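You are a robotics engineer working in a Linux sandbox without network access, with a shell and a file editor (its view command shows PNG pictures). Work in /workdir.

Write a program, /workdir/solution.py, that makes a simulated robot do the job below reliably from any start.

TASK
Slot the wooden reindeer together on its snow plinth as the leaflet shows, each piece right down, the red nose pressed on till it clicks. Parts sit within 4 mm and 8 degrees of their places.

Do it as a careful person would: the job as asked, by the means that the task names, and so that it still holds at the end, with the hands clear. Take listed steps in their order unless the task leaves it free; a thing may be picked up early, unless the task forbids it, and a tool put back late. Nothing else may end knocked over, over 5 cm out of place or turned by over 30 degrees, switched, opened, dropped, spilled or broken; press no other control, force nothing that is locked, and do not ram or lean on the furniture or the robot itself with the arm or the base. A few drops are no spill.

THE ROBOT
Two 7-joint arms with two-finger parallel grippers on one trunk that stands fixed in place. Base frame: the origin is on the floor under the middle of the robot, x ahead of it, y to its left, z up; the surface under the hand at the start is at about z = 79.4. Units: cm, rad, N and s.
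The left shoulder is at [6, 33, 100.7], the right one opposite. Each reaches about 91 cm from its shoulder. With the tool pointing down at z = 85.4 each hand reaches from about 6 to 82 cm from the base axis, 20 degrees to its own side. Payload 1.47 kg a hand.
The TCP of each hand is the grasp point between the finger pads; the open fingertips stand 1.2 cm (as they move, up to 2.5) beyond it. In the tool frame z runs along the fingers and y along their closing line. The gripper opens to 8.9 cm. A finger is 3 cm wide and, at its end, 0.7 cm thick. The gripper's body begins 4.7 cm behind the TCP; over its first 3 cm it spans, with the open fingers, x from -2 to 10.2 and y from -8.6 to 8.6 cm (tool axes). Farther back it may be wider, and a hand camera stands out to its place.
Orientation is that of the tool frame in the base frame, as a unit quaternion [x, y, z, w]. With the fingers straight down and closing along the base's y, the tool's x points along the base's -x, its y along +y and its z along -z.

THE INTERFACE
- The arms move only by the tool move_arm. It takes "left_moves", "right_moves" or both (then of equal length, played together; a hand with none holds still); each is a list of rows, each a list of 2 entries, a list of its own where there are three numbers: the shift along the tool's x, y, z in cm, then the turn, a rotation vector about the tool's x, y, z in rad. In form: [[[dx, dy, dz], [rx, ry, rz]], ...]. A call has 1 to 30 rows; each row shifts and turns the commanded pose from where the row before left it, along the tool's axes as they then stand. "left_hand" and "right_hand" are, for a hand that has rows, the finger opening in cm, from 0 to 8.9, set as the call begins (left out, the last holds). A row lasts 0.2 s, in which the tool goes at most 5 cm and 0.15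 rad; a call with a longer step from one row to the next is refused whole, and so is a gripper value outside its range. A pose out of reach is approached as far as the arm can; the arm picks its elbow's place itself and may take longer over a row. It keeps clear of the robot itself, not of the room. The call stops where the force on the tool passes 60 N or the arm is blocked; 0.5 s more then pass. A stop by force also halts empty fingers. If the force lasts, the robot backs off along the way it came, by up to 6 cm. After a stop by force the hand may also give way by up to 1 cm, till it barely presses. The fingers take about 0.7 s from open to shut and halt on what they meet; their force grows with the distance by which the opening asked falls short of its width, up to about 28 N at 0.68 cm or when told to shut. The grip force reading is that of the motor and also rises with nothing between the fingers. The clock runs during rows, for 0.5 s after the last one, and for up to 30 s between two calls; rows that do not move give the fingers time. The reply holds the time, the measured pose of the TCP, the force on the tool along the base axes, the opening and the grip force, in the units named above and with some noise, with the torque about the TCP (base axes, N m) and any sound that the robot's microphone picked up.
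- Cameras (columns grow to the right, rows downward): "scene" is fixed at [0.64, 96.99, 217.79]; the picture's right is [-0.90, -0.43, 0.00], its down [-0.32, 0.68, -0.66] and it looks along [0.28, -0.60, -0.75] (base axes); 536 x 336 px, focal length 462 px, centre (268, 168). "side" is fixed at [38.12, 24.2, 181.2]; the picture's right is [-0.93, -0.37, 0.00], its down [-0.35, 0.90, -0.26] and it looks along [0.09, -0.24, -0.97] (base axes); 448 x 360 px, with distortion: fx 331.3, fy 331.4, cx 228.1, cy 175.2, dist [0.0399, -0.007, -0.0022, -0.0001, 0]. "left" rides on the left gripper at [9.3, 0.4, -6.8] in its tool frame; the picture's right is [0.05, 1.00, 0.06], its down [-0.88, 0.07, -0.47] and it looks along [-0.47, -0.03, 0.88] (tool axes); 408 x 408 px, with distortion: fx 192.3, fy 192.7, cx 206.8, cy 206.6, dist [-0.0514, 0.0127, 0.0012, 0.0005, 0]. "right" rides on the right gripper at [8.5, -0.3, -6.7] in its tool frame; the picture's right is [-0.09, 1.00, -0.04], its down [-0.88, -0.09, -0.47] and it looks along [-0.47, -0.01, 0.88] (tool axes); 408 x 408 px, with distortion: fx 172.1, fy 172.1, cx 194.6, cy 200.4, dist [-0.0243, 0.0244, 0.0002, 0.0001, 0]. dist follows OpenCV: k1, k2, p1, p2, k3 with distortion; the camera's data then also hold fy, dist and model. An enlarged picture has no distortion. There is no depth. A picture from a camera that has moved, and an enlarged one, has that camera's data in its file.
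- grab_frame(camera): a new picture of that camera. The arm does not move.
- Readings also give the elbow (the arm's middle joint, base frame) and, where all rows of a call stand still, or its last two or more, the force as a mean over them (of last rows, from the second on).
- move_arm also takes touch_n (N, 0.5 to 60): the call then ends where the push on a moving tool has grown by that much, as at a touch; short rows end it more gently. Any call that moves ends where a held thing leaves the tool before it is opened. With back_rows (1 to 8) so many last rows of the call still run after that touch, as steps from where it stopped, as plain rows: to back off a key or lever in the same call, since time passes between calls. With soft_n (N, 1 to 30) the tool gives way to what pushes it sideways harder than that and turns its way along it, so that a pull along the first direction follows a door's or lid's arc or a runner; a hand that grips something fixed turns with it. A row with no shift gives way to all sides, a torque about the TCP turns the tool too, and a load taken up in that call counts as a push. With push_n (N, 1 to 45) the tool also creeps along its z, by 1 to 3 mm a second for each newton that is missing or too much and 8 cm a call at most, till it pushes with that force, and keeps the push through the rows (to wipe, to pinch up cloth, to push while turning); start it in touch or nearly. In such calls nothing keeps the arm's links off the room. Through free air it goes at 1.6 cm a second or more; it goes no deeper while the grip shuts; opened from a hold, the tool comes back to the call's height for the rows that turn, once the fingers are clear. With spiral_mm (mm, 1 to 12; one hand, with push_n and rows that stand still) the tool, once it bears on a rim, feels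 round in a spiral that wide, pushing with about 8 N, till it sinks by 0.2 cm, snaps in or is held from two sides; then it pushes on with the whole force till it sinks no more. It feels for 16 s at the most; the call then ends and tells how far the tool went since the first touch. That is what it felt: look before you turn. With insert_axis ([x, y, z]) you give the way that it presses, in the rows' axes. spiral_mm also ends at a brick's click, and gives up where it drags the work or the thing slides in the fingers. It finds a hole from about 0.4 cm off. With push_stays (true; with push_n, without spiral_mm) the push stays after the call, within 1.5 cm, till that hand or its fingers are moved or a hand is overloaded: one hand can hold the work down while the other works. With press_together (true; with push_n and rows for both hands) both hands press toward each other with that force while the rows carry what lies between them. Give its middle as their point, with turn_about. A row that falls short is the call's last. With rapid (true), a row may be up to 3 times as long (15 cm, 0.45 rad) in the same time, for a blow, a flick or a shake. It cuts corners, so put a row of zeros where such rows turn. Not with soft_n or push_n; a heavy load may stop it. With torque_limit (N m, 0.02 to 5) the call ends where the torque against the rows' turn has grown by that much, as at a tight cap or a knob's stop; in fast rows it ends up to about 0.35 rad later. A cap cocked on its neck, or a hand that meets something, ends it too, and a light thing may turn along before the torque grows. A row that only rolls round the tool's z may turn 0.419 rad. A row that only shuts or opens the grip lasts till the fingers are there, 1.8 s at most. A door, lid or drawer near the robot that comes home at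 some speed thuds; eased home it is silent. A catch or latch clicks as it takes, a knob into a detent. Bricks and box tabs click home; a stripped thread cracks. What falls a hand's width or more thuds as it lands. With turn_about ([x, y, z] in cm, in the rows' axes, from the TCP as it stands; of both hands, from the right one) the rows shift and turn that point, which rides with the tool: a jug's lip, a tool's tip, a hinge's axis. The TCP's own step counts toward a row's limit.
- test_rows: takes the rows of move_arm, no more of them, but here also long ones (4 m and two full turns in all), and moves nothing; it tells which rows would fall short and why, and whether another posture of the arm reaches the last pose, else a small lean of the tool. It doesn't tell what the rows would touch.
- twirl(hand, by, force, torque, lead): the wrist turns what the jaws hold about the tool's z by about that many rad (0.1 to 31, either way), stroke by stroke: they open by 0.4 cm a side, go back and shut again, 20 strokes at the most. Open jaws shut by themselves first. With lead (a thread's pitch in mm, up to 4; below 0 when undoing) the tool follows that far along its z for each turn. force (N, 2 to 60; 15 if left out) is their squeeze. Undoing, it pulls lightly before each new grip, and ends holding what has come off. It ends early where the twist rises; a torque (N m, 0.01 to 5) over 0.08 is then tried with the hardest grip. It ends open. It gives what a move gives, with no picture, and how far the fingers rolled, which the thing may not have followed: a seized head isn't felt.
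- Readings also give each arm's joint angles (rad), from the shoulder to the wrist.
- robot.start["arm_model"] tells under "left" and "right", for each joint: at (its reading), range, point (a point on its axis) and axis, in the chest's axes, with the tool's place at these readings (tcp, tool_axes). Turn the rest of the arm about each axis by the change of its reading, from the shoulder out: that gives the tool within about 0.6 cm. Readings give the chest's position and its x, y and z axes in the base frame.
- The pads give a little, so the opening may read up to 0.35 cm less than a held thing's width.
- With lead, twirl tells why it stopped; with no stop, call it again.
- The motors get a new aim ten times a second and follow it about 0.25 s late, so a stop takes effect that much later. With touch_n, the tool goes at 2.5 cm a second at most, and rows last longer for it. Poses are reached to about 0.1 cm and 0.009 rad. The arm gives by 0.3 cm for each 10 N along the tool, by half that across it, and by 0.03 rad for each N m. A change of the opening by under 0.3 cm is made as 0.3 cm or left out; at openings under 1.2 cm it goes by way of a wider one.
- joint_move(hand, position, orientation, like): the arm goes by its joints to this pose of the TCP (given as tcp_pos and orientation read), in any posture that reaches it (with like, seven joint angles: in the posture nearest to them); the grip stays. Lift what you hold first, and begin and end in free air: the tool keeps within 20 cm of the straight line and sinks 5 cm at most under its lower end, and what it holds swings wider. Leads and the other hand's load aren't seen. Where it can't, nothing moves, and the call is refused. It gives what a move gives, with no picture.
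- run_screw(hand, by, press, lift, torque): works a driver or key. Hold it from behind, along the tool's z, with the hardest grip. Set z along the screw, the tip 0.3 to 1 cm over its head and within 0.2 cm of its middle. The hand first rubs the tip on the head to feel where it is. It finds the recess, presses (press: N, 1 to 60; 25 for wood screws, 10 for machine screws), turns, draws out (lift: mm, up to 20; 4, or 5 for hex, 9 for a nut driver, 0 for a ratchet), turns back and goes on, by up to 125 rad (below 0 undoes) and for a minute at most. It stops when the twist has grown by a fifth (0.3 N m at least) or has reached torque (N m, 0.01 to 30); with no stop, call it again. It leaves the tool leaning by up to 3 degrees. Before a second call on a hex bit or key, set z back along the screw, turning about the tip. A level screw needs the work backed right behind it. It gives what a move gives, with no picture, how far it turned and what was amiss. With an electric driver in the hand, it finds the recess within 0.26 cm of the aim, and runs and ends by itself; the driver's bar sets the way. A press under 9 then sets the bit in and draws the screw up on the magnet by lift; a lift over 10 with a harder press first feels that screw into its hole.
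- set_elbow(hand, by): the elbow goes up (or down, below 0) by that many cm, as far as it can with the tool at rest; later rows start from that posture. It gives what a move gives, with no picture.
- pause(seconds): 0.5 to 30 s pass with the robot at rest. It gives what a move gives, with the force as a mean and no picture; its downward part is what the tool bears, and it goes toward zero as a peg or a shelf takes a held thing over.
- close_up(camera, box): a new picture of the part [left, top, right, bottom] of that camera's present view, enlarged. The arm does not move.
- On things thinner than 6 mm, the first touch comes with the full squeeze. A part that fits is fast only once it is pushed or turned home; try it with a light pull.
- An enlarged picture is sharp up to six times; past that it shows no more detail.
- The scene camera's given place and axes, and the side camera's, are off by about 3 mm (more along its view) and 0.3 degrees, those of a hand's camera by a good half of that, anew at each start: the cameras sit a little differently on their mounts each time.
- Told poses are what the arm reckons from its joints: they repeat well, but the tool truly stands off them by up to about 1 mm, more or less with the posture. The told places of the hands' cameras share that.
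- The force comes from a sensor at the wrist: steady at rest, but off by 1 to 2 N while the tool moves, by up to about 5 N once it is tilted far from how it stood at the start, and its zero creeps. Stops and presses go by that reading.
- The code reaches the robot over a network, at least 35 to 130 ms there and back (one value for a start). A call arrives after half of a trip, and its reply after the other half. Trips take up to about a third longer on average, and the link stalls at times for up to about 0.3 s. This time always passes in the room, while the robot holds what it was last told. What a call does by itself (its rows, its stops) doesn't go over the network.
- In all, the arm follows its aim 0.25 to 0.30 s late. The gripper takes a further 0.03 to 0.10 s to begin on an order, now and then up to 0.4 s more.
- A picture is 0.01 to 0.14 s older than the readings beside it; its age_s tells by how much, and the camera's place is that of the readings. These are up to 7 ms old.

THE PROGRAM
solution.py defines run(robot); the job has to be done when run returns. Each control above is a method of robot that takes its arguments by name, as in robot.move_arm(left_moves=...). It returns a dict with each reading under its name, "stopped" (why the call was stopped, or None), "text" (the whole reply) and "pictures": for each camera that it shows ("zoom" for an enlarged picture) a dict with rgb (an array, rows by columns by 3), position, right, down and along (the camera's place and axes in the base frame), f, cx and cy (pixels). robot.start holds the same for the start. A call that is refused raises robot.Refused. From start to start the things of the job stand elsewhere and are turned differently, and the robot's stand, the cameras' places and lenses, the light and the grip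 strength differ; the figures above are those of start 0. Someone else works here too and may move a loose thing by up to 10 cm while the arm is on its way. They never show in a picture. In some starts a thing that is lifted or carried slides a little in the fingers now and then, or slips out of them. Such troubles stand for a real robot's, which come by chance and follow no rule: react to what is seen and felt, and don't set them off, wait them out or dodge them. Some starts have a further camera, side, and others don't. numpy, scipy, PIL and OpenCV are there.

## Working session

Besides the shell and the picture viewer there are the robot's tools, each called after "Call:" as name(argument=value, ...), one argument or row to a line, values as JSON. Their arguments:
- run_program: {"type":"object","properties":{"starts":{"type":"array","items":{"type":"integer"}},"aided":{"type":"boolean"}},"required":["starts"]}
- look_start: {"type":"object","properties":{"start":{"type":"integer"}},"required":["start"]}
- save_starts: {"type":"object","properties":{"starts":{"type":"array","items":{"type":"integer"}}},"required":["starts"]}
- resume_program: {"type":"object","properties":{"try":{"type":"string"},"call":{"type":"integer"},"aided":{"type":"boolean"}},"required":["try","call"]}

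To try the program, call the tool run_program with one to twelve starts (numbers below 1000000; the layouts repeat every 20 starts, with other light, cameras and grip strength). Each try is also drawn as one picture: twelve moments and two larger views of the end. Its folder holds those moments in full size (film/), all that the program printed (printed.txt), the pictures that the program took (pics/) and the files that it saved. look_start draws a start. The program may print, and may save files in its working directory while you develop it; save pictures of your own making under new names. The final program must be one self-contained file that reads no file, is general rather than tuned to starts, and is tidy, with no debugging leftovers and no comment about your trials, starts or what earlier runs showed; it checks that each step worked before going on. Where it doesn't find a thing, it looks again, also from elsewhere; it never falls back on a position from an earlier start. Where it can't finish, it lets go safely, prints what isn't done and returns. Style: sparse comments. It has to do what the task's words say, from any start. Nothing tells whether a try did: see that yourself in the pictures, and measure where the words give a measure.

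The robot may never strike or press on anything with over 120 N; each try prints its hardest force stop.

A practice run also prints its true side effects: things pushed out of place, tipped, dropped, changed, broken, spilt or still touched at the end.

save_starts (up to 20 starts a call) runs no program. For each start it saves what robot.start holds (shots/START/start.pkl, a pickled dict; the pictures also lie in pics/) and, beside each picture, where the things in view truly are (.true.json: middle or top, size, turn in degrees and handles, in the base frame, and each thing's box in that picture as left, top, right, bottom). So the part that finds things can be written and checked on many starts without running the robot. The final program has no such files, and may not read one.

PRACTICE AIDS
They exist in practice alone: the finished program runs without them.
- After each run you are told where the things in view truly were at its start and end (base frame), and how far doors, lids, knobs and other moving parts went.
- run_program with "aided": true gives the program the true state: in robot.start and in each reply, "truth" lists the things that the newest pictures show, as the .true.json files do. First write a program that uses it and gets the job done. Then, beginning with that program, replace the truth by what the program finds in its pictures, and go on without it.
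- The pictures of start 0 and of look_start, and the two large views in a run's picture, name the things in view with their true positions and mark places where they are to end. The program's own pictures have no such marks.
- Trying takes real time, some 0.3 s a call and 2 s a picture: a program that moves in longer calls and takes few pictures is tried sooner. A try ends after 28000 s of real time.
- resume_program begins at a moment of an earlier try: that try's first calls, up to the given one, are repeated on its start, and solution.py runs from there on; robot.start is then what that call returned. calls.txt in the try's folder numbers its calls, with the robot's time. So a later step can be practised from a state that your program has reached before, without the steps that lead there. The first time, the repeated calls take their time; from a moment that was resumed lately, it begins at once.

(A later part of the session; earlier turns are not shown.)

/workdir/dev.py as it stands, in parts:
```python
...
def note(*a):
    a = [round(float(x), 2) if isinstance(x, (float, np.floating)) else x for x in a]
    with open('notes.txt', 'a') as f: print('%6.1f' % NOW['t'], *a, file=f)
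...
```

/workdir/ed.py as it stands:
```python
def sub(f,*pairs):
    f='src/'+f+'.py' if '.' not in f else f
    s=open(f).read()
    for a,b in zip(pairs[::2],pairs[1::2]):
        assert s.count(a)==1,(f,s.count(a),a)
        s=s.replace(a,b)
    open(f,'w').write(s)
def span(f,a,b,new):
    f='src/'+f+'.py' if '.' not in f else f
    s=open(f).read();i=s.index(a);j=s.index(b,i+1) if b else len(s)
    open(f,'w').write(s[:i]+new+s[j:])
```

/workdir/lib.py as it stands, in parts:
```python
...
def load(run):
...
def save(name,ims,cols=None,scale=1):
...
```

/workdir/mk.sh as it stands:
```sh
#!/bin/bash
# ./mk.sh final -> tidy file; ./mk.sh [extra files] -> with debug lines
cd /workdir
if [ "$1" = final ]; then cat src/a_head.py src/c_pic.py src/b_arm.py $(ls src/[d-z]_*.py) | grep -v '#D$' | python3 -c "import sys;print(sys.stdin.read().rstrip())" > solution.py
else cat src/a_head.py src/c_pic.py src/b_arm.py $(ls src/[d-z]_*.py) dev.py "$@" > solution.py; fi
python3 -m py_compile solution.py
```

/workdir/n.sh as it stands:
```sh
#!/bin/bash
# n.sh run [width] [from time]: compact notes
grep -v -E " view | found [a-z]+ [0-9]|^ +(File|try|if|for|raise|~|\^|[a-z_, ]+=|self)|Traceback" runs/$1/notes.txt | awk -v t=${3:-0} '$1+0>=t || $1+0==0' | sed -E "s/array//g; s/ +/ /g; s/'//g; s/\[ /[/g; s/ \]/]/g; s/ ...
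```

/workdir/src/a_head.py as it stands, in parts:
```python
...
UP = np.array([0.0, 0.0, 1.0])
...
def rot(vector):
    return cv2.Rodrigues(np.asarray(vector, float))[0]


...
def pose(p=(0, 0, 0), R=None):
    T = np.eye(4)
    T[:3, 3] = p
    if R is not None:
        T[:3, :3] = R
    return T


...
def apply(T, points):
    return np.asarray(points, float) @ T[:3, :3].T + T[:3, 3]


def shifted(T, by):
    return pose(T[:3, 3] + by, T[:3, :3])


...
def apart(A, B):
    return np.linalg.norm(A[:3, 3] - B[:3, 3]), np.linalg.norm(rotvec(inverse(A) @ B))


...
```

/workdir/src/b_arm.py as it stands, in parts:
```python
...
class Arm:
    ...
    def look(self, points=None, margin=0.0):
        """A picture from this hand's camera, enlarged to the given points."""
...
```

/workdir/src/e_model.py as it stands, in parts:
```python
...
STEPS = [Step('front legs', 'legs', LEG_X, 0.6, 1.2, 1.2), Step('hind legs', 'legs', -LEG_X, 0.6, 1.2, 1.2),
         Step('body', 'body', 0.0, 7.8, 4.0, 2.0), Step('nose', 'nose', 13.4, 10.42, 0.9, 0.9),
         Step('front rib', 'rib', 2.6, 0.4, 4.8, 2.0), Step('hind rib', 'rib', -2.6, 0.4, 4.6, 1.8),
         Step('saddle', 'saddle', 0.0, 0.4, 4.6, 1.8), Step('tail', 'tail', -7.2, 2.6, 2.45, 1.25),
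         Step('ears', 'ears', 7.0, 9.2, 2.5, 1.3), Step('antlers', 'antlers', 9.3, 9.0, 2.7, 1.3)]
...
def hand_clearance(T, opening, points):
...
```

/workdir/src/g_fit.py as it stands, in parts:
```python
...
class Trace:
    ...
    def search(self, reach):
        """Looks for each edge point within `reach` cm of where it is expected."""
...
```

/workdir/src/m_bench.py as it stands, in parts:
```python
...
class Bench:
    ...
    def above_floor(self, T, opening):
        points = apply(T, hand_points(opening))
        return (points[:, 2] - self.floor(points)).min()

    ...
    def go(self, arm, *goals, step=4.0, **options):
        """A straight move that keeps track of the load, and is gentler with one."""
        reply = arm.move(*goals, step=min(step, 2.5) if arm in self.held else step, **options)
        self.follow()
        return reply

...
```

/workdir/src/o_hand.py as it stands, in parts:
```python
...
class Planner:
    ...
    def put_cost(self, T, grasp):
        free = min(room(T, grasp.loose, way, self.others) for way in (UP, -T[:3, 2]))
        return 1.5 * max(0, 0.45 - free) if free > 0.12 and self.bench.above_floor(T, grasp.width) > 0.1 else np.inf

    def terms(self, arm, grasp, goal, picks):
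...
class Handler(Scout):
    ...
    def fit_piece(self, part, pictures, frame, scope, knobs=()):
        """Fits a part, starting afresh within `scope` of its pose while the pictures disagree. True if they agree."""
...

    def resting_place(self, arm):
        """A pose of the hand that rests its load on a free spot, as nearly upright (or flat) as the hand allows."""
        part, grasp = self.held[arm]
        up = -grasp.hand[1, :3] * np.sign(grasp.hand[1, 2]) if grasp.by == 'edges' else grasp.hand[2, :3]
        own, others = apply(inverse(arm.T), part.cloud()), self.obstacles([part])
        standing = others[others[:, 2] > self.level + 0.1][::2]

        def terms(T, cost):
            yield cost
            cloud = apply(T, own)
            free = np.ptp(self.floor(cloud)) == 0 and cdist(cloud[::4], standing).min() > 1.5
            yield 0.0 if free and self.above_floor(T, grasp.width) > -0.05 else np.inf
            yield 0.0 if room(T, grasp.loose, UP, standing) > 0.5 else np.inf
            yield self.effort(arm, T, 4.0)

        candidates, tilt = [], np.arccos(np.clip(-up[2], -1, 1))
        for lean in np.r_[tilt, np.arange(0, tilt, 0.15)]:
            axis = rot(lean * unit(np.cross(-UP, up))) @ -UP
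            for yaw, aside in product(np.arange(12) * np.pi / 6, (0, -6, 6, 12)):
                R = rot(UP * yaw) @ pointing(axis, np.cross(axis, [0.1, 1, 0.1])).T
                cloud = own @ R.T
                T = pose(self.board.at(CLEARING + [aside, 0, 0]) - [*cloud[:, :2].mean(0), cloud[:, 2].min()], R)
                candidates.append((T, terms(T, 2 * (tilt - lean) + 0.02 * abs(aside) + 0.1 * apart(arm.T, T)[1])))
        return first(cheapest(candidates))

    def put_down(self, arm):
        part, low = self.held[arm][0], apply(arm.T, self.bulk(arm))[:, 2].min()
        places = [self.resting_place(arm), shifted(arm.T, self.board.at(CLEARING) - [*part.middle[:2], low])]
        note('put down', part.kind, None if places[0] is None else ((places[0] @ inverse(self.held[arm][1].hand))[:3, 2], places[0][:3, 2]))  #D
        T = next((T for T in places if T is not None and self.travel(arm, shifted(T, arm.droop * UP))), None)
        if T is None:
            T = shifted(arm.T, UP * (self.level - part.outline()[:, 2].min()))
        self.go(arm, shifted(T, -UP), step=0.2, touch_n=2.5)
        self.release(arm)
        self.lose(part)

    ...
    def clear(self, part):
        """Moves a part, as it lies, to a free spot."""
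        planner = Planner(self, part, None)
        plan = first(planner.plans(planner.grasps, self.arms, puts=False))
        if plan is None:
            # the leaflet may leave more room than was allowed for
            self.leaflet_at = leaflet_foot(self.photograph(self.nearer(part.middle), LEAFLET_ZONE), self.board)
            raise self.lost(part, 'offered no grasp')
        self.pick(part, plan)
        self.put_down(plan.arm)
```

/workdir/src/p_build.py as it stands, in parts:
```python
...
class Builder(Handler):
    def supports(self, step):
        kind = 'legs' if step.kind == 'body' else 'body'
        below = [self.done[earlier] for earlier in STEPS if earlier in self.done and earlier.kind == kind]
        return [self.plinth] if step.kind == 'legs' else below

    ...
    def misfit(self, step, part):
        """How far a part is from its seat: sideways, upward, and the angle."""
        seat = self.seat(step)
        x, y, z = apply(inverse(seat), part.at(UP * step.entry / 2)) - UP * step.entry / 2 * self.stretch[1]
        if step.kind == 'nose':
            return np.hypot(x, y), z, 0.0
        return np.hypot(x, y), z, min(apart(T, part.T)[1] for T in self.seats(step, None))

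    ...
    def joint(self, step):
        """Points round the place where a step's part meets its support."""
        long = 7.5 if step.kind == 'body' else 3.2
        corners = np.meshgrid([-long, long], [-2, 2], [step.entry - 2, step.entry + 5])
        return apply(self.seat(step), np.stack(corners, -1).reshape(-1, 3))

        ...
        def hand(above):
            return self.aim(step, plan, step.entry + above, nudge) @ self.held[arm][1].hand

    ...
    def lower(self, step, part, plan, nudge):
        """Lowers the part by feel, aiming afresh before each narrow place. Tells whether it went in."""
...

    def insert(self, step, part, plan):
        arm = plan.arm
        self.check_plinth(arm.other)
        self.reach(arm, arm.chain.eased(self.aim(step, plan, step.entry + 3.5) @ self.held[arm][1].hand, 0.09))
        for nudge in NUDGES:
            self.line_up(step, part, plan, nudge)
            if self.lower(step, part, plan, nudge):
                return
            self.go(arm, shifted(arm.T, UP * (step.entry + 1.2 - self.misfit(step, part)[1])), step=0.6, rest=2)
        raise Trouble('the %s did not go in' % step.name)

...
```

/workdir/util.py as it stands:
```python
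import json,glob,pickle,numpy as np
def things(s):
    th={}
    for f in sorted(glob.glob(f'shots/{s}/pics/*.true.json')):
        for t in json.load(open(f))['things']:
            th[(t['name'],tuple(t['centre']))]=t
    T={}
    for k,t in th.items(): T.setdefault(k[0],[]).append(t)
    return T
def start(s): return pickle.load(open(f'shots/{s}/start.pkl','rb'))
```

```bash
cd /workdir && export OMP_NUM_THREADS=1 && python3 - <<'E'
from lib import *
d,P=load('063_start426')
for k in (245,255,257,259,262,275):
    F=d['fits'][k]
    print(k,F['t'],[(t['name'],t['centre'],t['tilt']) for t in F['truth'] if t['name'] in('reindeer body','red nose','snow plinth')])
for c in d['calls']:
    if 3169<c['t']<3185: print(c['t'],c['side'],c['control'],c['T'][:3,3],c['force'],c['width'],c['plinth'],{k:(v if 'moves' not in k else len(v)) for k,v in c['arguments'].items()})
save('v/a.png',[cv2.resize(P[n].rgb,(400,400)) for k in(257,259) for n,_ in d['fits'][k]['pics']],4)
E
```

```text
245 3087.9 [('reindeer body', [50.5, -3.8, 79.3], 0), ('red nose', [45.0, -11.7, 84.3], 0), ('snow plinth', [52.0, -1.6, 66.9], 0)]
255 3169.6 [('reindeer body', [50.5, -3.8, 79.3], 0), ('red nose', [45.0, -11.7, 84.3], 0), ('snow plinth', [52.0, -1.6, 66.9], 0)]
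257 3171.7 [('reindeer body', [50.5, -3.8, 79.3], 0), ('red nose', [45.0, -11.7, 84.3], 0), ('snow plinth', [52.0, -1.6, 66.9], 0)]
259 3181.2 [('reindeer body', [50.5, -3.8, 83.0], 0), ('red nose', [45.3, -11.9, 88.1], 0), ('snow plinth', [52.0, -1.6, 66.9], 0)]
262 3201.6 [('reindeer body', [50.5, -3.8, 83.1], 1), ('red nose', [45.5, -11.9, 88.2], 1), ('snow plinth', [52.0, -1.6, 66.9], 0)]
275 3273.4 [('reindeer body', [44.9, 8.2, 71.5], 0), ('red nose', [44.5, -1.4, 76.6], 0), ('snow plinth', [52.0, -1.6, 66.9], 0)]
3169.6 left move_arm [48.74 -2.08 86.35] [-1.8  0.7 -0.3] 0.58 [52.  -1.6 66.9] {'left_moves': 6}
3171.7 left move_arm [48.78 -2.35 83.76] [-1.6  0.6  0.2] 0.58 [52.  -1.6 66.9] {'left_moves': 5}
3173.3 left move_arm [48.82 -2.3  83.33] [-1.8  0.5  0.1] 0.58 [52.  -1.6 66.9] {'left_moves': 3, 'touch_n': 2.5}
3174.3 left move_arm [48.83 -2.28 83.19] [-1.8  0.6  0.1] 0.58 [52.  -1.6 66.9] {'left_moves': 2, 'touch_n': 2.5}
3176.9 left move_arm [48.82 -2.33 80.81] [-2.2  0.8  1.2] 0.58 [52.  -1.6 66.9] {'left_moves': 10, 'touch_n': 4}
3177.7 left move_arm [48.81 -2.35 80.77] [-2.5  1.3  3.4] 0.58 [52.  -1.6 66.9] {'left_moves': 1, 'touch_n': 4}
3178.8 left move_arm [48.82 -2.32 80.75] [-2.6  1.3  1.4] 0.58 [52.  -1.6 66.9] {'left_moves': 11, 'touch_n': 4}
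3181.2 left move_arm [48.77 -2.23 84.51] [-1.5  0.8 -0.7] 0.58 [52.  -1.6 66.9] {'left_moves': 9}
```

View /workdir/v/a.png

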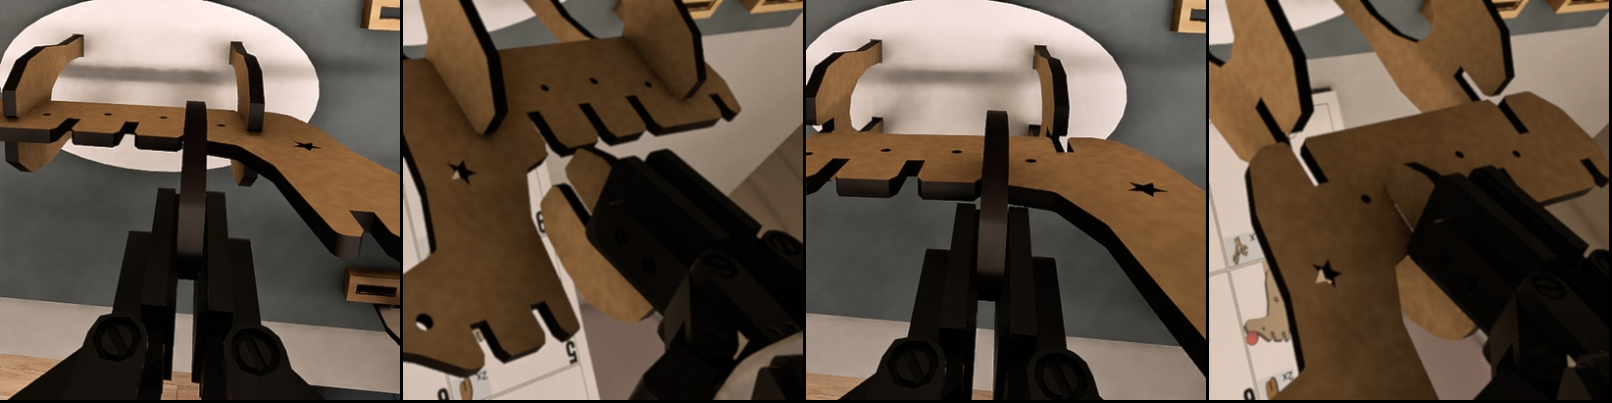

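```bash
cd /workdir && cat src/k_grasp.py; sed -n 1,45p src/e_model.py; grep -h -A3 -E "pick (rib|saddle|tail|ears|antlers)" runs/05[5-7]*/notes.txt | grep -E "pick " | sed -E 's/ +/ /g; s/\[ /[/g' | awk '{print $3,$6,$8,$10}' | sort | uniq -c | sort -k2,2 -k1,1nr | awk '{c[$2]++; if(c[$2]<=6)print}'
```

```text
# ---------------------------------------------------------------- grasps

# hand: the tool's pose in the part's axes; wide and loose: the openings before the grip and after it.
Grasp = namedtuple('Grasp', 'cost by hand width wide loose')
PAD = 1.5


def face_grasps(part):
    """Grips on the two faces of a plate, with the fingers leaning in its plane."""
    cells = part.plate.area * part.stretch
    balance, width = cells[:, 0].mean(), THICK * part.stretch[0]
    grasps = []
    for lean in (0.0, 0.25, -0.25, 0.5, -0.5, 0.8, -0.8, 1.15, -1.15, 1.55, -1.55, 2.3, -2.3, np.pi):
        side, ahead = np.array([np.cos(lean), 0, np.sin(lean)]), np.array([np.sin(lean), 0, -np.cos(lean)])
        across, along = cells @ side[::2], cells @ ahead[::2]
        for offset in np.arange(np.ceil(across.min() * 3), across.max() * 3) / 3:
            under = np.abs(across - offset) < PAD
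            for depth in along[under].min() + np.array([0.9, 1.3, 1.7, 2.2, 2.8, 3.5]):
                pad = cells[under & (along < depth)]
                area, lever = 0.09 * len(pad), abs(pad[:, 0].mean() - balance)
                if area < 1.5 or lever > 3.5:
                    continue
                cost = 3 / area + 0.2 * lever / np.sqrt(pad.var(0).sum()) + 0.6 * abs(lean)
                place = offset * side + (depth - fingertip(width)) * ahead
                grasps += [Grasp(cost, 'faces', pose(place, pointing(ahead, sign * side)), width, 2.0, 1.3)
                           for sign in (-1, 1)]
    return grasps


def pinches(across, along, middle, reach):
    """Where pads that reach so far to either side of `middle` can pinch an outline: low, high, flaw."""
    away = np.abs(along - middle)
    core = np.sort(across[away < 0.6 * reach])
    for run in np.split(core, np.flatnonzero(np.diff(core) > 1.6) + 1) + [core]:
        if len(run) < 2 or not 0.9 < run[-1] - run[0] < 8.6:
            continue
        near = (across > run[0] - 1.2) & (across < run[-1] + 1.2)
        slants, touches, ends = [], [], []
        for sign, end in ((-1, run[0]), (1, run[-1])):
            out = sign * (across - end)
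            most = out[near & (away < reach)].max()
            slants.append(2.5 * (out[(out < most + 1.8) & (away < reach + 0.4)].max() - most))
            touches.append(along[near & (away < reach) & (out > most - 0.05)])
            ends.append(end + sign * most)
        skew = max(0, touches[0].min() - touches[1].max(), touches[1].min() - touches[0].max()) / np.ptp(ends)
        if max(slants) < 0.3 and skew < 0.12 and np.ptp(ends) < 8.6:
            yield ends[0], ends[1], sum(slants) + 3 * skew, np.concatenate(touches).mean()


def edge_grasps(part):
    """Grips on two cut edges of a plate that lies on its side. A leaning finger grips with its corner."""
    cells = part.plate.area * part.stretch
    points = np.vstack([part.plate.points * part.stretch, cells])
    down = np.array([0, -np.sign(part.T[2, 1]), 0])
    grasps = []
    for angle in np.arange(0, np.pi - 0.01, np.pi / 18):
        closing, strip = np.array([np.cos(angle), 0, np.sin(angle)]), np.array([-np.sin(angle), 0, np.cos(angle)])
        across, along = points @ closing[::2], points @ strip[::2]
        for middle in np.arange(along.min(), along.max(), 0.3):
            for reach, leans in ((PAD - 0.2, [0.0]), (0.5, [0.45, -0.45, 0.75, -0.75])):
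                for low, high, flaw, touch in set(pinches(across, along, middle, reach)):
                    width, centre = high - low, closing * (low + high) / 2
                    lever = np.linalg.norm((centre + touch * strip)[::2] - cells.mean(0))
                    for lean in leans:
                        ahead = np.cos(lean) * down + np.sin(lean) * strip
                        side = np.cos(lean) * strip - np.sin(lean) * down
                        # the middle of the pad's rounded corner, or of its end
                        corner = centre + middle * strip + (THICK / 2 * part.stretch[0] - 0.08 - 0.35) * down
                        place = corner + np.sign(lean) * (PAD - 0.3) * side - (fingertip(width) - 0.35) * ahead
                        cost = 1.5 + 2 * flaw + 0.2 * lever + max(0, width - 7.6)
                        grasps += [Grasp(cost, 'edges', pose(place, pointing(ahead, sign * side)), width,
                                         min(width + 1.0, OPEN), min(width + 0.8, OPEN)) for sign in (-1, 1)]
    return grasps


def ball_grasps(part):
    """Grips on the nose's equator."""
    radius, grasps = NOSE_RADIUS * part.stretch[0], []
    for spin, lean in product(np.arange(24) * np.pi / 12, np.arange(-3, 4) * 0.3):
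        R = rot(UP * spin) @ pointing(-UP, heading(0)) @ rot([0, lean, 0])
        for aside in (0.0, 0.45, -0.45, 0.9, -0.9):
            place = UP * NOSE_FLAT * part.stretch[1] - R @ [aside, 0, fingertip(2 * radius) - 0.55]
            grasps.append(Grasp(1.2 * abs(lean) + 0.6 * abs(aside), 'ball', pose(place, R), 2 * radius,
                                2 * radius + 1.2, 2 * radius + 0.8))
    return grasps


def grasps_of(part):
    if part.kind == 'nose':
        grasps = ball_grasps(part)
    else:
        flatness = abs(part.T[2, 1])
        grasps = (face_grasps(part) if flatness < 0.93 else []) + (edge_grasps(part) if flatness > 0.4 else [])
    return sorted((g for g in grasps if (part.T @ g.hand)[2, 2] < -0.35), key=lambda g: g.cost)


def way_in(T):
    """The direction, about upward, along which the open fingers come and go."""
    return unit(UP - T[2, 1] * T[:3, 1])


def room(T, opening, way, points):
    """The hand's least clearance on its way to T."""
    points = points[np.linalg.norm(points - apply(T, [2, 0, -12]), axis=1) < 28]
    least = hand_clearance(T, opening, points)
    for back in (1.0, 2.2, 3.6, 5.2, 7.5):
        if least > 0:
            least = min(least, hand_clearance(shifted(T, back * way), opening, points))
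    return least


# The holders on the board: place in the board's axes and length.
HOLDERS = [(-19, 5.5, 7.8), (-31, 5.5, 7.8), (22.25, 5.5, 17.9), (-19, -4, 6.0), (-31, -4, 6.0), (-25, -13.5, 6.8),
           (17, -14.5, 4.0), (31, -14.5, 4.4), (25, -5, 4.4)]
PEG, CLEARING = np.array([7.0, -13.5, 0.8]), np.array([-4.0, -12.5, 0.0])
HOLDER_WIDE, HOLDER_HIGH = 2.1, 1.2
BOARD = (-37.0, 39.0, -19.0, 10.0)
BOARD_THICK = 0.9
ZONES, MIDDLE_ZONE = [(-36, -14, -16, 9), (4, 37, -20, 8)], (-14, 14, -22, 8)
LEAFLET_ZONE = (-12, 12, 10, 26)
OUTER_ZONES = [(4, 37, 2, 22), (-36, 4, 2, 22), (30, 50, -24, 12), (-52, -30, -24, 12)]
SEARCH_ORDER = ['body', 'legs', 'legs', 'antlers', 'saddle', 'nose', 'rib', 'rib', 'ears', 'tail']

# The leaflet's steps: the part, its place on what bears it, and how far above that the two meet and their slots mesh.
Step = namedtuple('Step', 'name kind x z entry mesh')
STEPS = [Step('front legs', 'legs', LEG_X, 0.6, 1.2, 1.2), Step('hind legs', 'legs', -LEG_X, 0.6, 1.2, 1.2),
         Step('body', 'body', 0.0, 7.8, 4.0, 2.0), Step('nose', 'nose', 13.4, 10.42, 0.9, 0.9),
         Step('front rib', 'rib', 2.6, 0.4, 4.8, 2.0), Step('hind rib', 'rib', -2.6, 0.4, 4.6, 1.8),
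         Step('saddle', 'saddle', 0.0, 0.4, 4.6, 1.8), Step('tail', 'tail', -7.2, 2.6, 2.45, 1.25),
         Step('ears', 'ears', 7.0, 9.2, 2.5, 1.3), Step('antlers', 'antlers', 9.3, 9.0, 2.7, 1.3)]


def mirrored(half):
    return list(half) + [(-x, z) for x, z in reversed(half) if x > 0]


def rectangle(x, y, length, width):
    return [(x + a * length / 2, y + b * width / 2) for a, b in ((-1, -1), (1, -1), (1, 1), (-1, 1))]


class Plate:
    """Outlines (the first one anticlockwise, holes clockwise) drawn out along a third axis."""

    CELL = 0.02
    dark_cut, slack = 1, 1.0

    def __init__(self, loops, thick=THICK, lying=False, spacing=0.16):
        self.loops = [np.array(loop, float) for loop in loops]
        self.half = thick / 2
        self.frame = pose([0, 0, self.half]) if lying else pose(R=rot([np.pi / 2, 0, 0]))
        self.low = np.r_[self.loops[0].min(0), -self.half]
        self.high = np.r_[self.loops[0].max(0), self.half]
        points, tangents = [], []
        for loop in self.loops:
            for a, b in zip(loop, np.roll(loop, -1, 0)):
                n = max(1, int(round(np.linalg.norm(b - a) / spacing)))
```

```bash
cd /workdir && ./n.sh 063_start426 200 3110 | head -14; python3 - <<'E'
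import glob,re,collections
import numpy as np
D=collections.defaultdict(list);F=collections.Counter();N=collections.Counter()
for f in sorted(glob.glob('runs/0[4-6]*/notes.txt')):
    kind=None;cur=None
    for l in open(f):
        m=re.search(r' pick (\w+) \w+ faces',l)
        if m: kind=cur=m[1]
        m=re.search(r'piece (\w+) #\d+ ([\d.]+) \[(.*?)\]',l)
        if m: cur=m[1]
        if m and m[1]==kind: D[kind].append([float(x) for x in m[3].split()]);kind=None
        m=re.search(r' down \[(.*?)\]',l)
        if m:
            N[cur]+=1
            if float(m[1].split()[1])>0.9: F[cur]+=1
for k,v in D.items():
    v=np.array(v);print(k,len(v),np.percentile(np.abs(v[:,0]),[50,80,90,95,99]).round(2),'downs',N[k],'high',F[k])
E
```

```text
3110.5 board .74 [.04 .02 0 . 0 -.01]
3110.5 confirm antlers #247 .86 [147 25 197] [.07 .06 .01 -.19 .1 -.04]
3110.5 confirm saddle #248 .81 [110 121 95] [-.03 .03 -.04 -.13 .01 .08]
3110.5 confirm rib #249 .93 [94 114 99] [.01 -.02 0 -.24 .03 -.06]
3110.5 confirm rib #250 .91 [103 68] [.06 0 .01 -.19 .02 -.23]
3110.5 confirm tail #251 .6 [126 121 134] [-.27 .15 -.04 .49 .81 .41]
3110.5 search rib [-14 14 -22 8] #252 cpu 611 s 316 MB
3144.1 pick rib left faces 1.21 tip [1.87 0 1.93] [. 1. .] [-.25 0 -.97] z [.14 .2 -.97]
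3154.2 confirm rib #253 .9 [60] [-.18 -.01 .02 -.13 .01 -.25]
3158.9 grip .58 .55 [-.9 -.5 -1.8] [.04 -.01 -.05]
3160.4 lift [.2 .3 -.5]
3161.6 lift [-.1 -.1 -.4]
3161.6 confirm plinth #254 .97 [387] [.03 -.01 0 .24 .1 -.28]
3169.6 support #255 [269 .99 417 .92] [[.05 -.11 .02 -.09 .12 .17]] [0 .12 .02]
legs 145 [0.05 0.1  0.15 0.17 0.22] downs 185 high 41
body 84 [0.07 0.12 0.16 0.22 0.52] downs 66 high 1
rib 128 [0.07 0.18 0.25 0.33 0.38] downs 128 high 1
saddle 60 [0.06 0.12 0.16 0.17 1.02] downs 59 high 0
tail 59 [0.05 0.1  0.14 0.15 0.23] downs 60 high 0
ears 59 [0.05 0.08 0.1  0.14 0.72] downs 59 high 0
antlers 59 [0.06 0.13 0.18 0.2  0.32] downs 59 high 0
```

```bash
cd /workdir && python3 - <<'E'
import glob,re,collections
import numpy as np
D=collections.defaultdict(list)
for f in sorted(glob.glob('runs/0[4-6]*/notes.txt')):
    kind=None
    for l in open(f):
        m=re.search(r' pick (\w+) \w+ faces ([\d.]+) tip \[(.*?)\] \[(.*?)\] \[(.*?)\]',l)
        if m: kind=m[1];g=(float(m[2]),*[float(x) for x in m[3].split()][::2],float(m[5].split()[0]));cf=None
        m=re.search(r'confirm (\w+) #\d+ ([\d.]+) \[.*?\] \[(.*?)\]',l)
        if m and m[1]==kind: cf=float(m[3].split()[0])
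        m=re.search(r'piece (\w+) #\d+ ([\d.]+) \[(.*?)\]',l)
        if m and m[1]==kind:
            s=1 if g[1]>=0 else -1
            if kind in('rib','saddle','tail','ears','antlers'): D[(kind,g[0],s*g[1],g[2],s*g[3])].append((s*cf,s*float(m[3].split()[0])))
            kind=None
for k,v in sorted(D.items()):
    v=np.array(v)
    if len(v)>1 or k[0]=='rib': print(k,len(v),'confirm',v[:,0].mean().round(2),'inhand mean',v[:,1].mean().round(2),'max',v[:,1].max())
v=np.vstack([v for k,v in D.items() if k[0]=='rib']);print(np.corrcoef(v.T)[0,1],np.sqrt((v[:,1]**2).mean()),np.sqrt((v.sum(1)**2).mean()))
E
grep -n "rib" src/d_shapes.py src/e_model.py; grep -n "def hand_clearance" -B32 -A22 src/e_model.py
```

```text
('antlers', 0.56, 0.0, 2.88, 0.0) 2 confirm 0.0 inhand mean 0.04 max 0.05
('antlers', 0.56, 0.0, 2.98, 0.0) 2 confirm 0.02 inhand mean 0.08 max 0.15
('antlers', 0.62, 0.0, 3.13, 0.0) 2 confirm 0.08 inhand mean 0.1 max 0.19
('antlers', 0.62, 0.0, 3.15, 0.0) 2 confirm 0.02 inhand mean -0.02 max -0.01
('antlers', 0.62, 0.0, 3.31, 0.0) 2 confirm 0.02 inhand mean 0.05 max 0.2
('antlers', 0.62, 0.0, 3.34, 0.0) 2 confirm 0.1 inhand mean -0.08 max -0.04
('antlers', 0.7, 0.0, 3.73, 0.0) 2 confirm -0.04 inhand mean -0.1 max 0.06
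('antlers', 1.01, 2.58, 4.72, 0.25) 2 confirm 0.0 inhand mean -0.15 max -0.11
('antlers', 1.03, 2.81, 5.15, 0.25) 2 confirm -0.01 inhand mean 0.19 max 0.41
('antlers', 1.05, 2.86, 4.97, 0.25) 2 confirm -0.12 inhand mean 0.04 max 0.05
('ears', 1.19, 2.33, 1.29, -0.0) 2 confirm -0.02 inhand mean 0.03 max 0.06
('ears', 1.19, 2.33, 1.3, -0.0) 2 confirm -0.06 inhand mean -0.03 max 0.01
('ears', 1.2, 2.33, 1.36, -0.0) 2 confirm 0.06 inhand mean 0.0 max 0.07
('ears', 1.24, 2.67, 0.6, 0.0) 2 confirm -0.04 inhand mean 0.02 max 0.06
('ears', 1.34, 2.33, 1.46, -0.0) 2 confirm -0.02 inhand mean -0.03 max 0.03
('ears', 1.36, 2.33, 1.64, -0.0) 2 confirm 0.05 inhand mean -0.08 max -0.03
('ears', 1.44, 2.11, 1.53, -0.25) 4 confirm -0.02 inhand mean -0.02 max 0.06
('ears', 1.48, 2.37, 1.21, -0.25) 2 confirm -0.02 inhand mean -0.02 max 0.03
('ears', 1.56, 2.33, 1.64, -0.0) 2 confirm -0.02 inhand mean 0.02 max 0.07
('ears', 1.56, 2.33, 1.84, -0.0) 2 confirm -0.08 inhand mean -0.02 max -0.02
('ears', 1.6, 2.46, 1.54, -0.25) 2 confirm -0.03 inhand mean -0.02 max -0.0
('ears', 1.98, 2.55, 1.9, -0.25) 2 confirm 0.03 inhand mean -0.04 max -0.02
('rib', 0.65, 2.0, 1.63, -0.0) 1 confirm 0.09 inhand mean -0.21 max -0.21
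('rib', 0.65, 2.0, 1.64, -0.0) 1 confirm -0.01 inhand mean 0.01 max 0.01
('rib', 0.7, 2.0, 1.66, -0.0) 1 confirm 0.0 inhand mean 0.02 max 0.02
('rib', 0.7, 2.0, 1.75, -0.0) 1 confirm 0.05 inhand mean 0.0 max -0.0
('rib', 0.7, 2.0, 1.78, -0.0) 2 confirm 0.02 inhand mean 0.13 max 0.3
('rib', 0.7, 2.0, 1.8, -0.0) 1 confirm 0.03 inhand mean 0.01 max 0.01
('rib', 0.7, 2.0, 1.9, -0.0) 2 confirm -0.02 inhand mean 0.13 max 0.21
('rib', 0.7, 2.0, 1.92, -0.0) 1 confirm -0.03 inhand mean -0.23 max -0.23
('rib', 0.7, 2.0, 1.93, -0.0) 2 confirm -0.01 inhand mean 0.09 max 0.1
('rib', 0.71, 2.0, 1.71, -0.0) 1 confirm -0.03 inhand mean 0.02 max 0.02
('rib', 0.71, 2.0, 1.75, -0.0) 2 confirm -0.03 inhand mean 0.1 max 0.11
('rib', 0.71, 2.0, 1.77, -0.0) 1 confirm 0.08 inhand mean -0.08 max -0.08
('rib', 0.71, 2.0, 1.82, -0.0) 2 confirm 0.03 inhand mean 0.01 max 0.14
('rib', 0.76, 2.0, 2.18, -0.0) 1 confirm 0.05 inhand mean -0.05 max -0.05
('rib', 0.76, 2.0, 2.21, -0.0) 2 confirm -0.02 inhand mean 0.08 max 0.17
('rib', 0.76, 2.0, 2.22, -0.0) 1 confirm -0.07 inhand mean 0.11 max 0.11
('rib', 0.76, 2.0, 2.23, -0.0) 1 confirm -0.04 inhand mean 0.23 max 0.23
('rib', 0.76, 2.0, 2.24, -0.0) 2 confirm -0.07 inhand mean -0.08 max 0.1
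('rib', 0.81, 2.33, 1.78, -0.0) 1 confirm -0.07 inhand mean 0.04 max 0.04
('rib', 0.85, 2.33, 1.94, -0.0) 1 confirm -0.07 inhand mean 0.0 max -0.0
('rib', 0.85, 2.33, 2.2, -0.0) 1 confirm 0.02 inhand mean -0.2 max -0.2
('rib', 0.85, 2.33, 2.24, -0.0) 1 confirm -0.04 inhand mean 0.07 max 0.07
('rib', 0.86, 2.33, 1.8, -0.0) 1 confirm 0.05 inhand mean 0.09 max 0.09
('rib', 0.86, 2.33, 1.83, -0.0) 1 confirm 0.07 inhand mean -0.13 max -0.13
('rib', 0.86, 2.33, 1.84, -0.0) 1 confirm -0.03 inhand mean 0.15 max 0.15
('rib', 0.86, 2.33, 1.86, -0.0) 1 confirm -0.04 inhand mean -0.03 max -0.03
('rib', 0.86, 2.33, 1.88, -0.0) 1 confirm 0.07 inhand mean -0.04 max -0.04
('rib', 0.86, 2.33, 1.89, -0.0) 1 confirm 0.0 inhand mean -0.01 max -0.01
('rib', 0.86, 2.33, 2.0, -0.0) 1 confirm -0.12 inhand mean 0.07 max 0.07
('rib', 0.86, 2.33, 2.01, -0.0) 1 confirm 0.01 inhand mean -0.02 max -0.02
('rib', 0.86, 2.33, 2.02, -0.0) 2 confirm -0.01 inhand mean -0.03 max 0.12
('rib', 0.86, 2.33, 2.03, -0.0) 4 confirm 0.02 inhand mean 0.06 max 0.25
('rib', 0.87, 2.33, 1.79, -0.0) 1 confirm -0.03 inhand mean -0.06 max -0.06
('rib', 0.87, 2.33, 1.8, -0.0) 2 confirm -0.09 inhand mean 0.14 max 0.33
('rib', 0.87, 2.33, 1.93, -0.0) 2 confirm -0.01 inhand mean 0.05 max 0.1
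('rib', 0.87, 2.33, 1.95, -0.0) 1 confirm 0.04 inhand mean 0.11 max 0.11
('rib', 0.94, 2.0, 1.99, -0.0) 1 confirm -0.02 inhand mean 0.12 max 0.12
('rib', 1.08, 2.0, 2.96, -0.0) 1 confirm 0.04 inhand mean 0.02 max 0.02
('rib', 1.09, 2.02, 1.16, -0.25) 1 confirm -0.01 inhand mean 0.11 max 0.11
('rib', 1.1, 1.97, 0.98, -0.25) 3 confirm 0.0 inhand mean -0.08 max -0.0
('rib', 1.11, 1.84, 1.82, -0.25) 1 confirm -0.04 inhand mean 0.01 max 0.01
('rib', 1.11, 1.85, 1.85, -0.25) 1 confirm -0.1 inhand mean 0.0 max 0.0
('rib', 1.13, 1.87, 1.95, -0.25) 1 confirm 0.03 inhand mean -0.03 max -0.03
('rib', 1.13, 1.88, 1.96, -0.25) 1 confirm -0.03 inhand mean 0.05 max 0.05
('rib', 1.16, 1.91, 2.1, -0.25) 1 confirm -0.03 inhand mean -0.01 max -0.01
('rib', 1.17, 1.86, 1.9, -0.25) 1 confirm -0.02 inhand mean -0.1 max -0.1
('rib', 1.17, 1.91, 2.09, -0.25) 1 confirm 0.04 inhand mean 0.05 max 0.05
('rib', 1.18, 1.9, 2.07, -0.25) 1 confirm 0.11 inhand mean 0.01 max 0.01
('rib', 1.19, 1.87, 1.93, -0.25) 1 confirm -0.01 inhand mean 1.05 max 1.05
('rib', 1.19, 2.0, 2.59, -0.0) 2 confirm 0.0 inhand mean 0.02 max 0.09
('rib', 1.2, 1.92, 2.13, -0.25) 3 confirm -0.03 inhand mean 0.13 max 0.26
('rib', 1.21, 1.87, 1.92, -0.25) 1 confirm 0.1 inhand mean -0.01 max -0.01
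('rib', 1.21, 1.87, 1.93, -0.25) 2 confirm -0.1 inhand mean 0.15 max 0.27
('rib', 1.21, 1.87, 1.95, -0.25) 1 confirm 0.02 inhand mean 0.05 max 0.05
('rib', 1.23, 1.9, 2.04, -0.25) 1 confirm 0.03 inhand mean 0.0 max -0.0
('rib', 1.25, 1.9, 2.06, -0.25) 1 confirm 0.02 inhand mean -0.01 max -0.01
('rib', 1.25, 1.91, 2.07, -0.25) 1 confirm -0.01 inhand mean -0.03 max -0.03
('rib', 1.26, 2.12, 1.56, -0.25) 1 confirm -0.1 inhand mean -0.04 max -0.04
('rib', 1.26, 2.13, 1.59, -0.25) 1 confirm -0.07 inhand mean 0.17 max 0.17
('rib', 1.28, 2.14, 1.64, -0.25) 1 confirm 0.02 inhand mean 0.06 max 0.06
('rib', 1.29, 2.13, 1.62, -0.25) 3 confirm 0.06 inhand mean 0.06 max 0.19
('rib', 1.31, 2.15, 1.69, -0.25) 1 confirm 0.0 inhand mean -0.03 max -0.03
('rib', 1.32, 1.91, 2.1, -0.25) 2 confirm -0.01 inhand mean 0.14 max 0.18
('rib', 1.36, 2.21, 1.93, -0.25) 2 confirm -0.07 inhand mean 0.18 max 0.35
('rib', 1.36, 2.21, 1.94, -0.25) 1 confirm -0.01 inhand mean 0.0 max 0.0
('rib', 1.37, 1.93, 2.17, -0.25) 1 confirm -0.1 inhand mean 0.0 max -0.0
('rib', 1.37, 1.93, 2.18, -0.25) 1 confirm -0.08 inhand mean 0.03 max 0.03
('rib', 1.37, 1.94, 2.19, -0.25) 1 confirm -0.03 inhand mean 0.02 max 0.02
('rib', 1.37, 2.18, 1.8, -0.25) 1 confirm 0.01 inhand mean -0.05 max -0.05
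('rib', 1.37, 2.18, 1.81, -0.25) 2 confirm -0.04 inhand mean 0.12 max 0.14
('rib', 1.37, 2.21, 1.91, -0.25) 1 confirm -0.03 inhand mean 0.05 max 0.05
('rib', 1.37, 2.21, 1.92, -0.25) 1 confirm -0.07 inhand mean 0.18 max 0.18
('rib', 1.37, 2.21, 1.94, -0.25) 1 confirm -0.02 inhand mean 0.04 max 0.04
('rib', 1.38, 2.19, 1.83, -0.25) 2 confirm -0.12 inhand mean 0.01 max 0.08
('rib', 1.38, 2.19, 1.84, -0.25) 1 confirm 0.03 inhand mean 0.01 max 0.01
('rib', 1.38, 2.26, 2.11, -0.25) 1 confirm -0.22 inhand mean 0.33 max 0.33
('rib', 1.39, 2.25, 2.06, -0.25) 1 confirm -0.05 inhand mean 0.25 max 0.25
('rib', 1.39, 2.25, 2.07, -0.25) 1 confirm 0.03 inhand mean 0.09 max 0.09
('rib', 1.39, 2.25, 2.08, -0.25) 3 confirm -0.02 inhand mean 0.15 max 0.32
('rib', 1.41, 2.19, 1.82, -0.25) 1 confirm -0.15 inhand mean 0.18 max 0.18
('rib', 1.41, 2.21, 1.91, -0.25) 1 confirm -0.08 inhand mean 0.26 max 0.26
('rib', 1.41, 2.21, 1.92, -0.25) 3 confirm -0.09 inhand mean 0.07 max 0.17
('rib', 1.41, 2.26, 2.12, -0.25) 1 confirm -0.2 inhand mean 0.38 max 0.38
('rib', 1.41, 2.26, 2.13, -0.25) 1 confirm -0.22 inhand mean 0.23 max 0.23
('rib', 1.41, 2.27, 2.14, -0.25) 1 confirm -0.18 inhand mean 0.17 max 0.17
('rib', 1.42, 1.96, 2.3, -0.25) 1 confirm -0.07 inhand mean 0.25 max 0.25
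('rib', 1.44, 2.0, 3.46, -0.0) 1 confirm 0.05 inhand mean 0.02 max 0.02
('rib', 1.44, 2.25, 2.08, -0.25) 1 confirm -0.12 inhand mean 0.08 max 0.08
('rib', 1.44, 2.26, 2.11, -0.25) 1 confirm -0.07 inhand mean 0.01 max 0.01
('rib', 1.46, 2.23, 2.01, -0.25) 1 confirm -0.05 inhand mean 0.38 max 0.38
('rib', 1.47, 1.97, 2.32, -0.25) 1 confirm 0.06 inhand mean 0.25 max 0.25
('rib', 1.47, 2.23, 1.98, -0.25) 2 confirm 0.08 inhand mean 0.02 max 0.03
('rib', 1.49, 2.23, 1.98, -0.25) 1 confirm -0.05 inhand mean -0.02 max -0.02
('rib', 1.52, 2.23, 2.01, -0.25) 1 confirm 0.01 inhand mean 0.16 max 0.16
('rib', 1.59, 2.0, 3.09, -0.0) 1 confirm -0.03 inhand mean -0.02 max -0.02
('rib', 1.79, 0.69, 2.68, -1.0) 1 confirm -0.04 inhand mean 0.12 max 0.12
('rib', 1.96, 0.66, 3.68, -1.0) 2 confirm -0.02 inhand mean -0.12 max 0.14
('saddle', 0.69, 0.0, 5.06, 0.0) 2 confirm 0.06 inhand mean 0.12 max 0.12
('saddle', 0.82, 2.33, 2.68, 0.0) 2 confirm 0.0 inhand mean 0.05 max 0.05
('saddle', 0.84, 2.33, 2.53, -0.0) 2 confirm -0.02 inhand mean 0.07 max 0.12
('saddle', 0.88, 0.0, 4.68, 0.0) 2 confirm -0.02 inhand mean 0.06 max 0.07
('saddle', 0.88, 0.0, 4.8, 0.0) 2 confirm 0.0 inhand mean 0.02 max 0.06
('saddle', 0.88, 0.0, 4.9, 0.0) 3 confirm -0.0 inhand mean 0.01 max 0.07
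('saddle', 0.88, 0.0, 4.92, 0.0) 2 confirm -0.01 inhand mean 0.06 max 0.13
('saddle', 0.88, 0.0, 5.09, 0.0) 2 confirm 0.05 inhand mean 0.03 max 0.09
('saddle', 1.06, 0.35, 5.37, 0.25) 2 confirm 0.04 inhand mean -0.1 max -0.03
('saddle', 1.06, 2.24, 2.03, -0.25) 2 confirm -0.06 inhand mean 0.05 max 0.1
('tail', 0.64, 0.0, 2.66, 0.0) 3 confirm 0.04 inhand mean -0.02 max 0.03
('tail', 0.64, 0.0, 2.88, 0.0) 2 confirm 0.01 inhand mean 0.02 max 0.15
('tail', 0.66, 0.33, 3.02, -0.0) 2 confirm -0.02 inhand mean 0.03 max 0.1
('tail', 0.79, 0.33, 2.83, -0.0) 2 confirm -0.03 inhand mean 0.02 max 0.06
('tail', 0.79, 0.33, 2.9, -0.0) 2 confirm -0.0 inhand mean -0.01 max 0.03
('tail', 0.79, 0.33, 2.92, -0.0) 2 confirm -0.02 inhand mean 0.0 max 0.15
('tail', 0.79, 0.33, 3.0, -0.0) 3 confirm -0.12 inhand mean 0.04 max 0.08
('tail', 0.79, 0.33, 3.02, -0.0) 3 confirm -0.07 inhand mean 0.08 max 0.09
('tail', 0.79, 0.33, 3.06, -0.0) 2 confirm 0.0 inhand mean -0.07 max 0.0
('tail', 0.81, 0.02, 2.77, -0.25) 2 confirm 0.0 inhand mean 0.01 max 0.03
('tail', 0.82, 0.05, 2.89, -0.25) 2 confirm -0.06 inhand mean 0.06 max 0.1
('tail', 0.82, 0.05, 2.9, -0.25) 3 confirm -0.01 inhand mean 0.05 max 0.25
('tail', 0.82, 0.05, 2.91, -0.25) 3 confirm 0.01 inhand mean -0.04 max -0.01
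('tail', 0.84, 0.07, 2.98, -0.25) 3 confirm -0.09 inhand mean 0.01 max 0.07
('tail', 1.37, 0.06, 3.31, -0.72) 2 confirm -0.01 inhand mean 0.14 max 0.2
-0.4069664529507139 0.16863885228499392 0.1490988556294112
src/d_shapes.py:10:    'rib': [(0.32, 2.8), (0.32, 0.3), (0.52, 0), (1.6, 0), (2.25, 1.1), (2.4, 2.6), (2.25, 4.0), (1.6, 5.2),
src/e_model.py:11:SEARCH_ORDER = ['body', 'legs', 'legs', 'antlers', 'saddle', 'nose', 'rib', 'rib', 'ears', 'tail']
src/e_model.py:17:         Step('front rib', 'rib', 2.6, 0.4, 4.8, 2.0), Step('hind rib', 'rib', -2.6, 0.4, 4.6, 1.8),
212-
213-
214-def hand_boxes(opening):
215-    """The hand as boxes (low corner, high corner) in the tool's axes."""
216-    w, tip = opening / 2, fingertip(opening)
217-    boxes = [((-2.4, -5.3, -8), (2.4, 5.3, -4.5)), ((-3.9, -5.5, -30), (3.9, 5.5, -8)),
218-             ((-5.0, -2.0, -11), (0, 2.0, -6.0)), ((3, -0.9, -12), (8, 0.9, -7.8)),
219-             ((7.2, -2.0, -10.8), (11.8, 2.0, -5.6))]
220-    finger = [(1.35, 0.7, 0, 4.0), (1.55, 0.7, 0.2, 4.0), (0.95, 1.25, 0.9, 4.0), (1.6, 1.7, 3.9, 7.5),
221-              (1.0, 2.9, 4.7, 7.5), (1.0, 4.1, 5.6, 8.0), (1.0, min(5.4, 8.6 - w), 6.5, 9.5)]
222-    for half, thick, start, end in finger:
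223-        boxes += [((-half, w, tip - end), (half, w + thick, tip - start)),
224-                  ((-half, -w - thick, tip - end), (half, -w, tip - start))]
225-    return np.array(boxes)
226-
227-
228-def hand_points(opening, across=2):
229-    shares = np.stack(np.meshgrid(np.linspace(0, 1, across), [0, 0.5, 1], [0, 0.35, 0.7, 1]), -1).reshape(-1, 1, 3)
230-    boxes = hand_boxes(opening)
231-    return (boxes[:, 0] + shares * (boxes[:, 1] - boxes[:, 0])).reshape(-1, 3)
232-
233-
234-def hand_hides(T, opening, eye, points):
235-    points = apply(inverse(T), points)
236-    way = apply(inverse(T), eye) - points
237-    length = np.linalg.norm(way, axis=1)
238-    boxes = hand_boxes(opening)[:, :, None]
239-    near, far = box_span(points, way / length[:, None], boxes[:, 0] - [0.15, 0.03, 0.15],
240-                         boxes[:, 1] + [0.15, 0.03, 0.15])
241-    return ((far > np.maximum(near, 0)) & (far < length - 3)).any(0)
242-
243-
244:def hand_clearance(T, opening, points):
245-    points = apply(inverse(T), points)
246-    points = points[(np.abs(points - [3, 0, -12]) < [11, 11, 17]).all(1)]
247-    if not len(points):
248-        return 2.0
249-    boxes = hand_boxes(opening)[:, :, None]
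250-    gap = np.maximum(boxes[:, 0] - points, points - boxes[:, 1])
251-    return min(2.0, (np.linalg.norm(np.maximum(gap, 0), axis=2) + np.minimum(gap.max(2), 0)).min())
252-
253-
254-def hand_lowest(T, opening):
255-    boxes = hand_boxes(opening)
256-    return T[2, 3] + (boxes * T[2, :3]).min(1).sum(1).min()
257-
258-
```

```bash
cd /workdir && python3 - <<'E'
from ed import *
sub('o_hand','''        return 1.5 * max(0, 0.45 - free) if free > 0.12 and self.bench.above_floor(T, grasp.width) > 0.1 else np.inf
''','''        if free < 0.12 or self.bench.above_floor(T, grasp.width) < 0.1:
            return np.inf
        # the part may come to sit a little aside in the fingers
        slid = min(hand_clearance(T @ pose([x, 0, 0]), grasp.width, self.others) for x in (-0.35, 0.35))
        return 1.5 * max(0, 0.45 - free) + 2.5 * max(0, 0.1 - slid)
''',
'''    def resting_place(self, arm):''','''    def resting_place(self, arm, turn):''',
'''        candidates, tilt = [], np.arccos(np.clip(-up[2], -1, 1))
''','''        candidates, tilt, wish = [], np.arccos(np.clip(-up[2], -1, 1)), pose(R=rot(UP * turn)) @ arm.T
''',
'''                candidates.append((T, terms(T, 2 * (tilt - lean) + 0.02 * abs(aside) + 0.1 * apart(arm.T, T)[1])))
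''','''                cost = 2 * (tilt - lean) + 0.02 * abs(aside) + (0.1 + turn) * apart(wish, T)[1]
                candidates.append((T, terms(T, cost)))
''',
'''    def put_down(self, arm):''','''    def put_down(self, arm, turn=0.0):''',
'self.resting_place(arm),','self.resting_place(arm, turn),',
'''        """Moves a part, as it lies, to a free spot."""''','''        """Moves a part, as it lies, to a free spot, and turns it so that other ways to get at it open up."""''',
'''        self.put_down(plan.arm)
''','''        self.put_down(plan.arm, 0.7)
''')
sub('p_build','''    def insert(self, step, part, plan):''','''    def support_risen(self, step):
        pictures, rise = [arm.look(self.joint(step), 1.5) for arm in self.arms], 0.0
        for support in self.supports(step):
            before, outline = support.T, support.outline()
            self.fit_piece(support, pictures, pose(support.middle, before[:3, :3]), [0.5, 0.5, 1.4, 0.1, 0.1, 0.04])
            rise, support.T = max(rise, (support.outline() - outline)[:, 2].mean()), before
        note('RISEN', rise)  #D
        return rise > 0.4

    def draw_back(self, step, part, arm):
        """Lifts a part that did not go in. False if it clings to its support, which is then set back."""
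        down = arm.T
        if self.misfit(step, part)[1] < step.entry - 0.5:
            self.go(arm, shifted(down, UP), step=0.3, rest=2)
            if self.support_risen(step):
                self.go(arm, down, step=0.15, touch_n=6)
                return False
        self.go(arm, shifted(arm.T, UP * (step.entry + 1.2 - self.misfit(step, part)[1])), step=0.6, rest=2)
        return True

    def insert(self, step, part, plan):''',
'''            if self.lower(step, part, plan, nudge):
                return
            self.go(arm, shifted(arm.T, UP * (step.entry + 1.2 - self.misfit(step, part)[1])), step=0.6, rest=2)
''','''            if self.lower(step, part, plan, nudge) or not self.draw_back(step, part, arm):
                return
''')
E
cat > x_wedge.py <<'E'

_pick = Handler.pick
def pick(self, part, plan, by_way_of=None):
    if part.kind == 'rib' and part not in self.tried and plan.goal is not None:
        x = apply(plan.grasp.hand, [0, 0, 2.5])[0]
        to = 1.72 if abs(plan.grasp.hand[0, 2]) < 0.1 else 1.58
        note('was', x)
        plan = plan._replace(grasp=plan.grasp._replace(hand=shifted(plan.grasp.hand, [np.sign(x) * to - x, 0, 0])))
    _pick(self, part, plan, by_way_of)
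Handler.pick = pick
del STEPS[6:]
E
./mk.sh x_wedge.py
```

```text
(no output)
```

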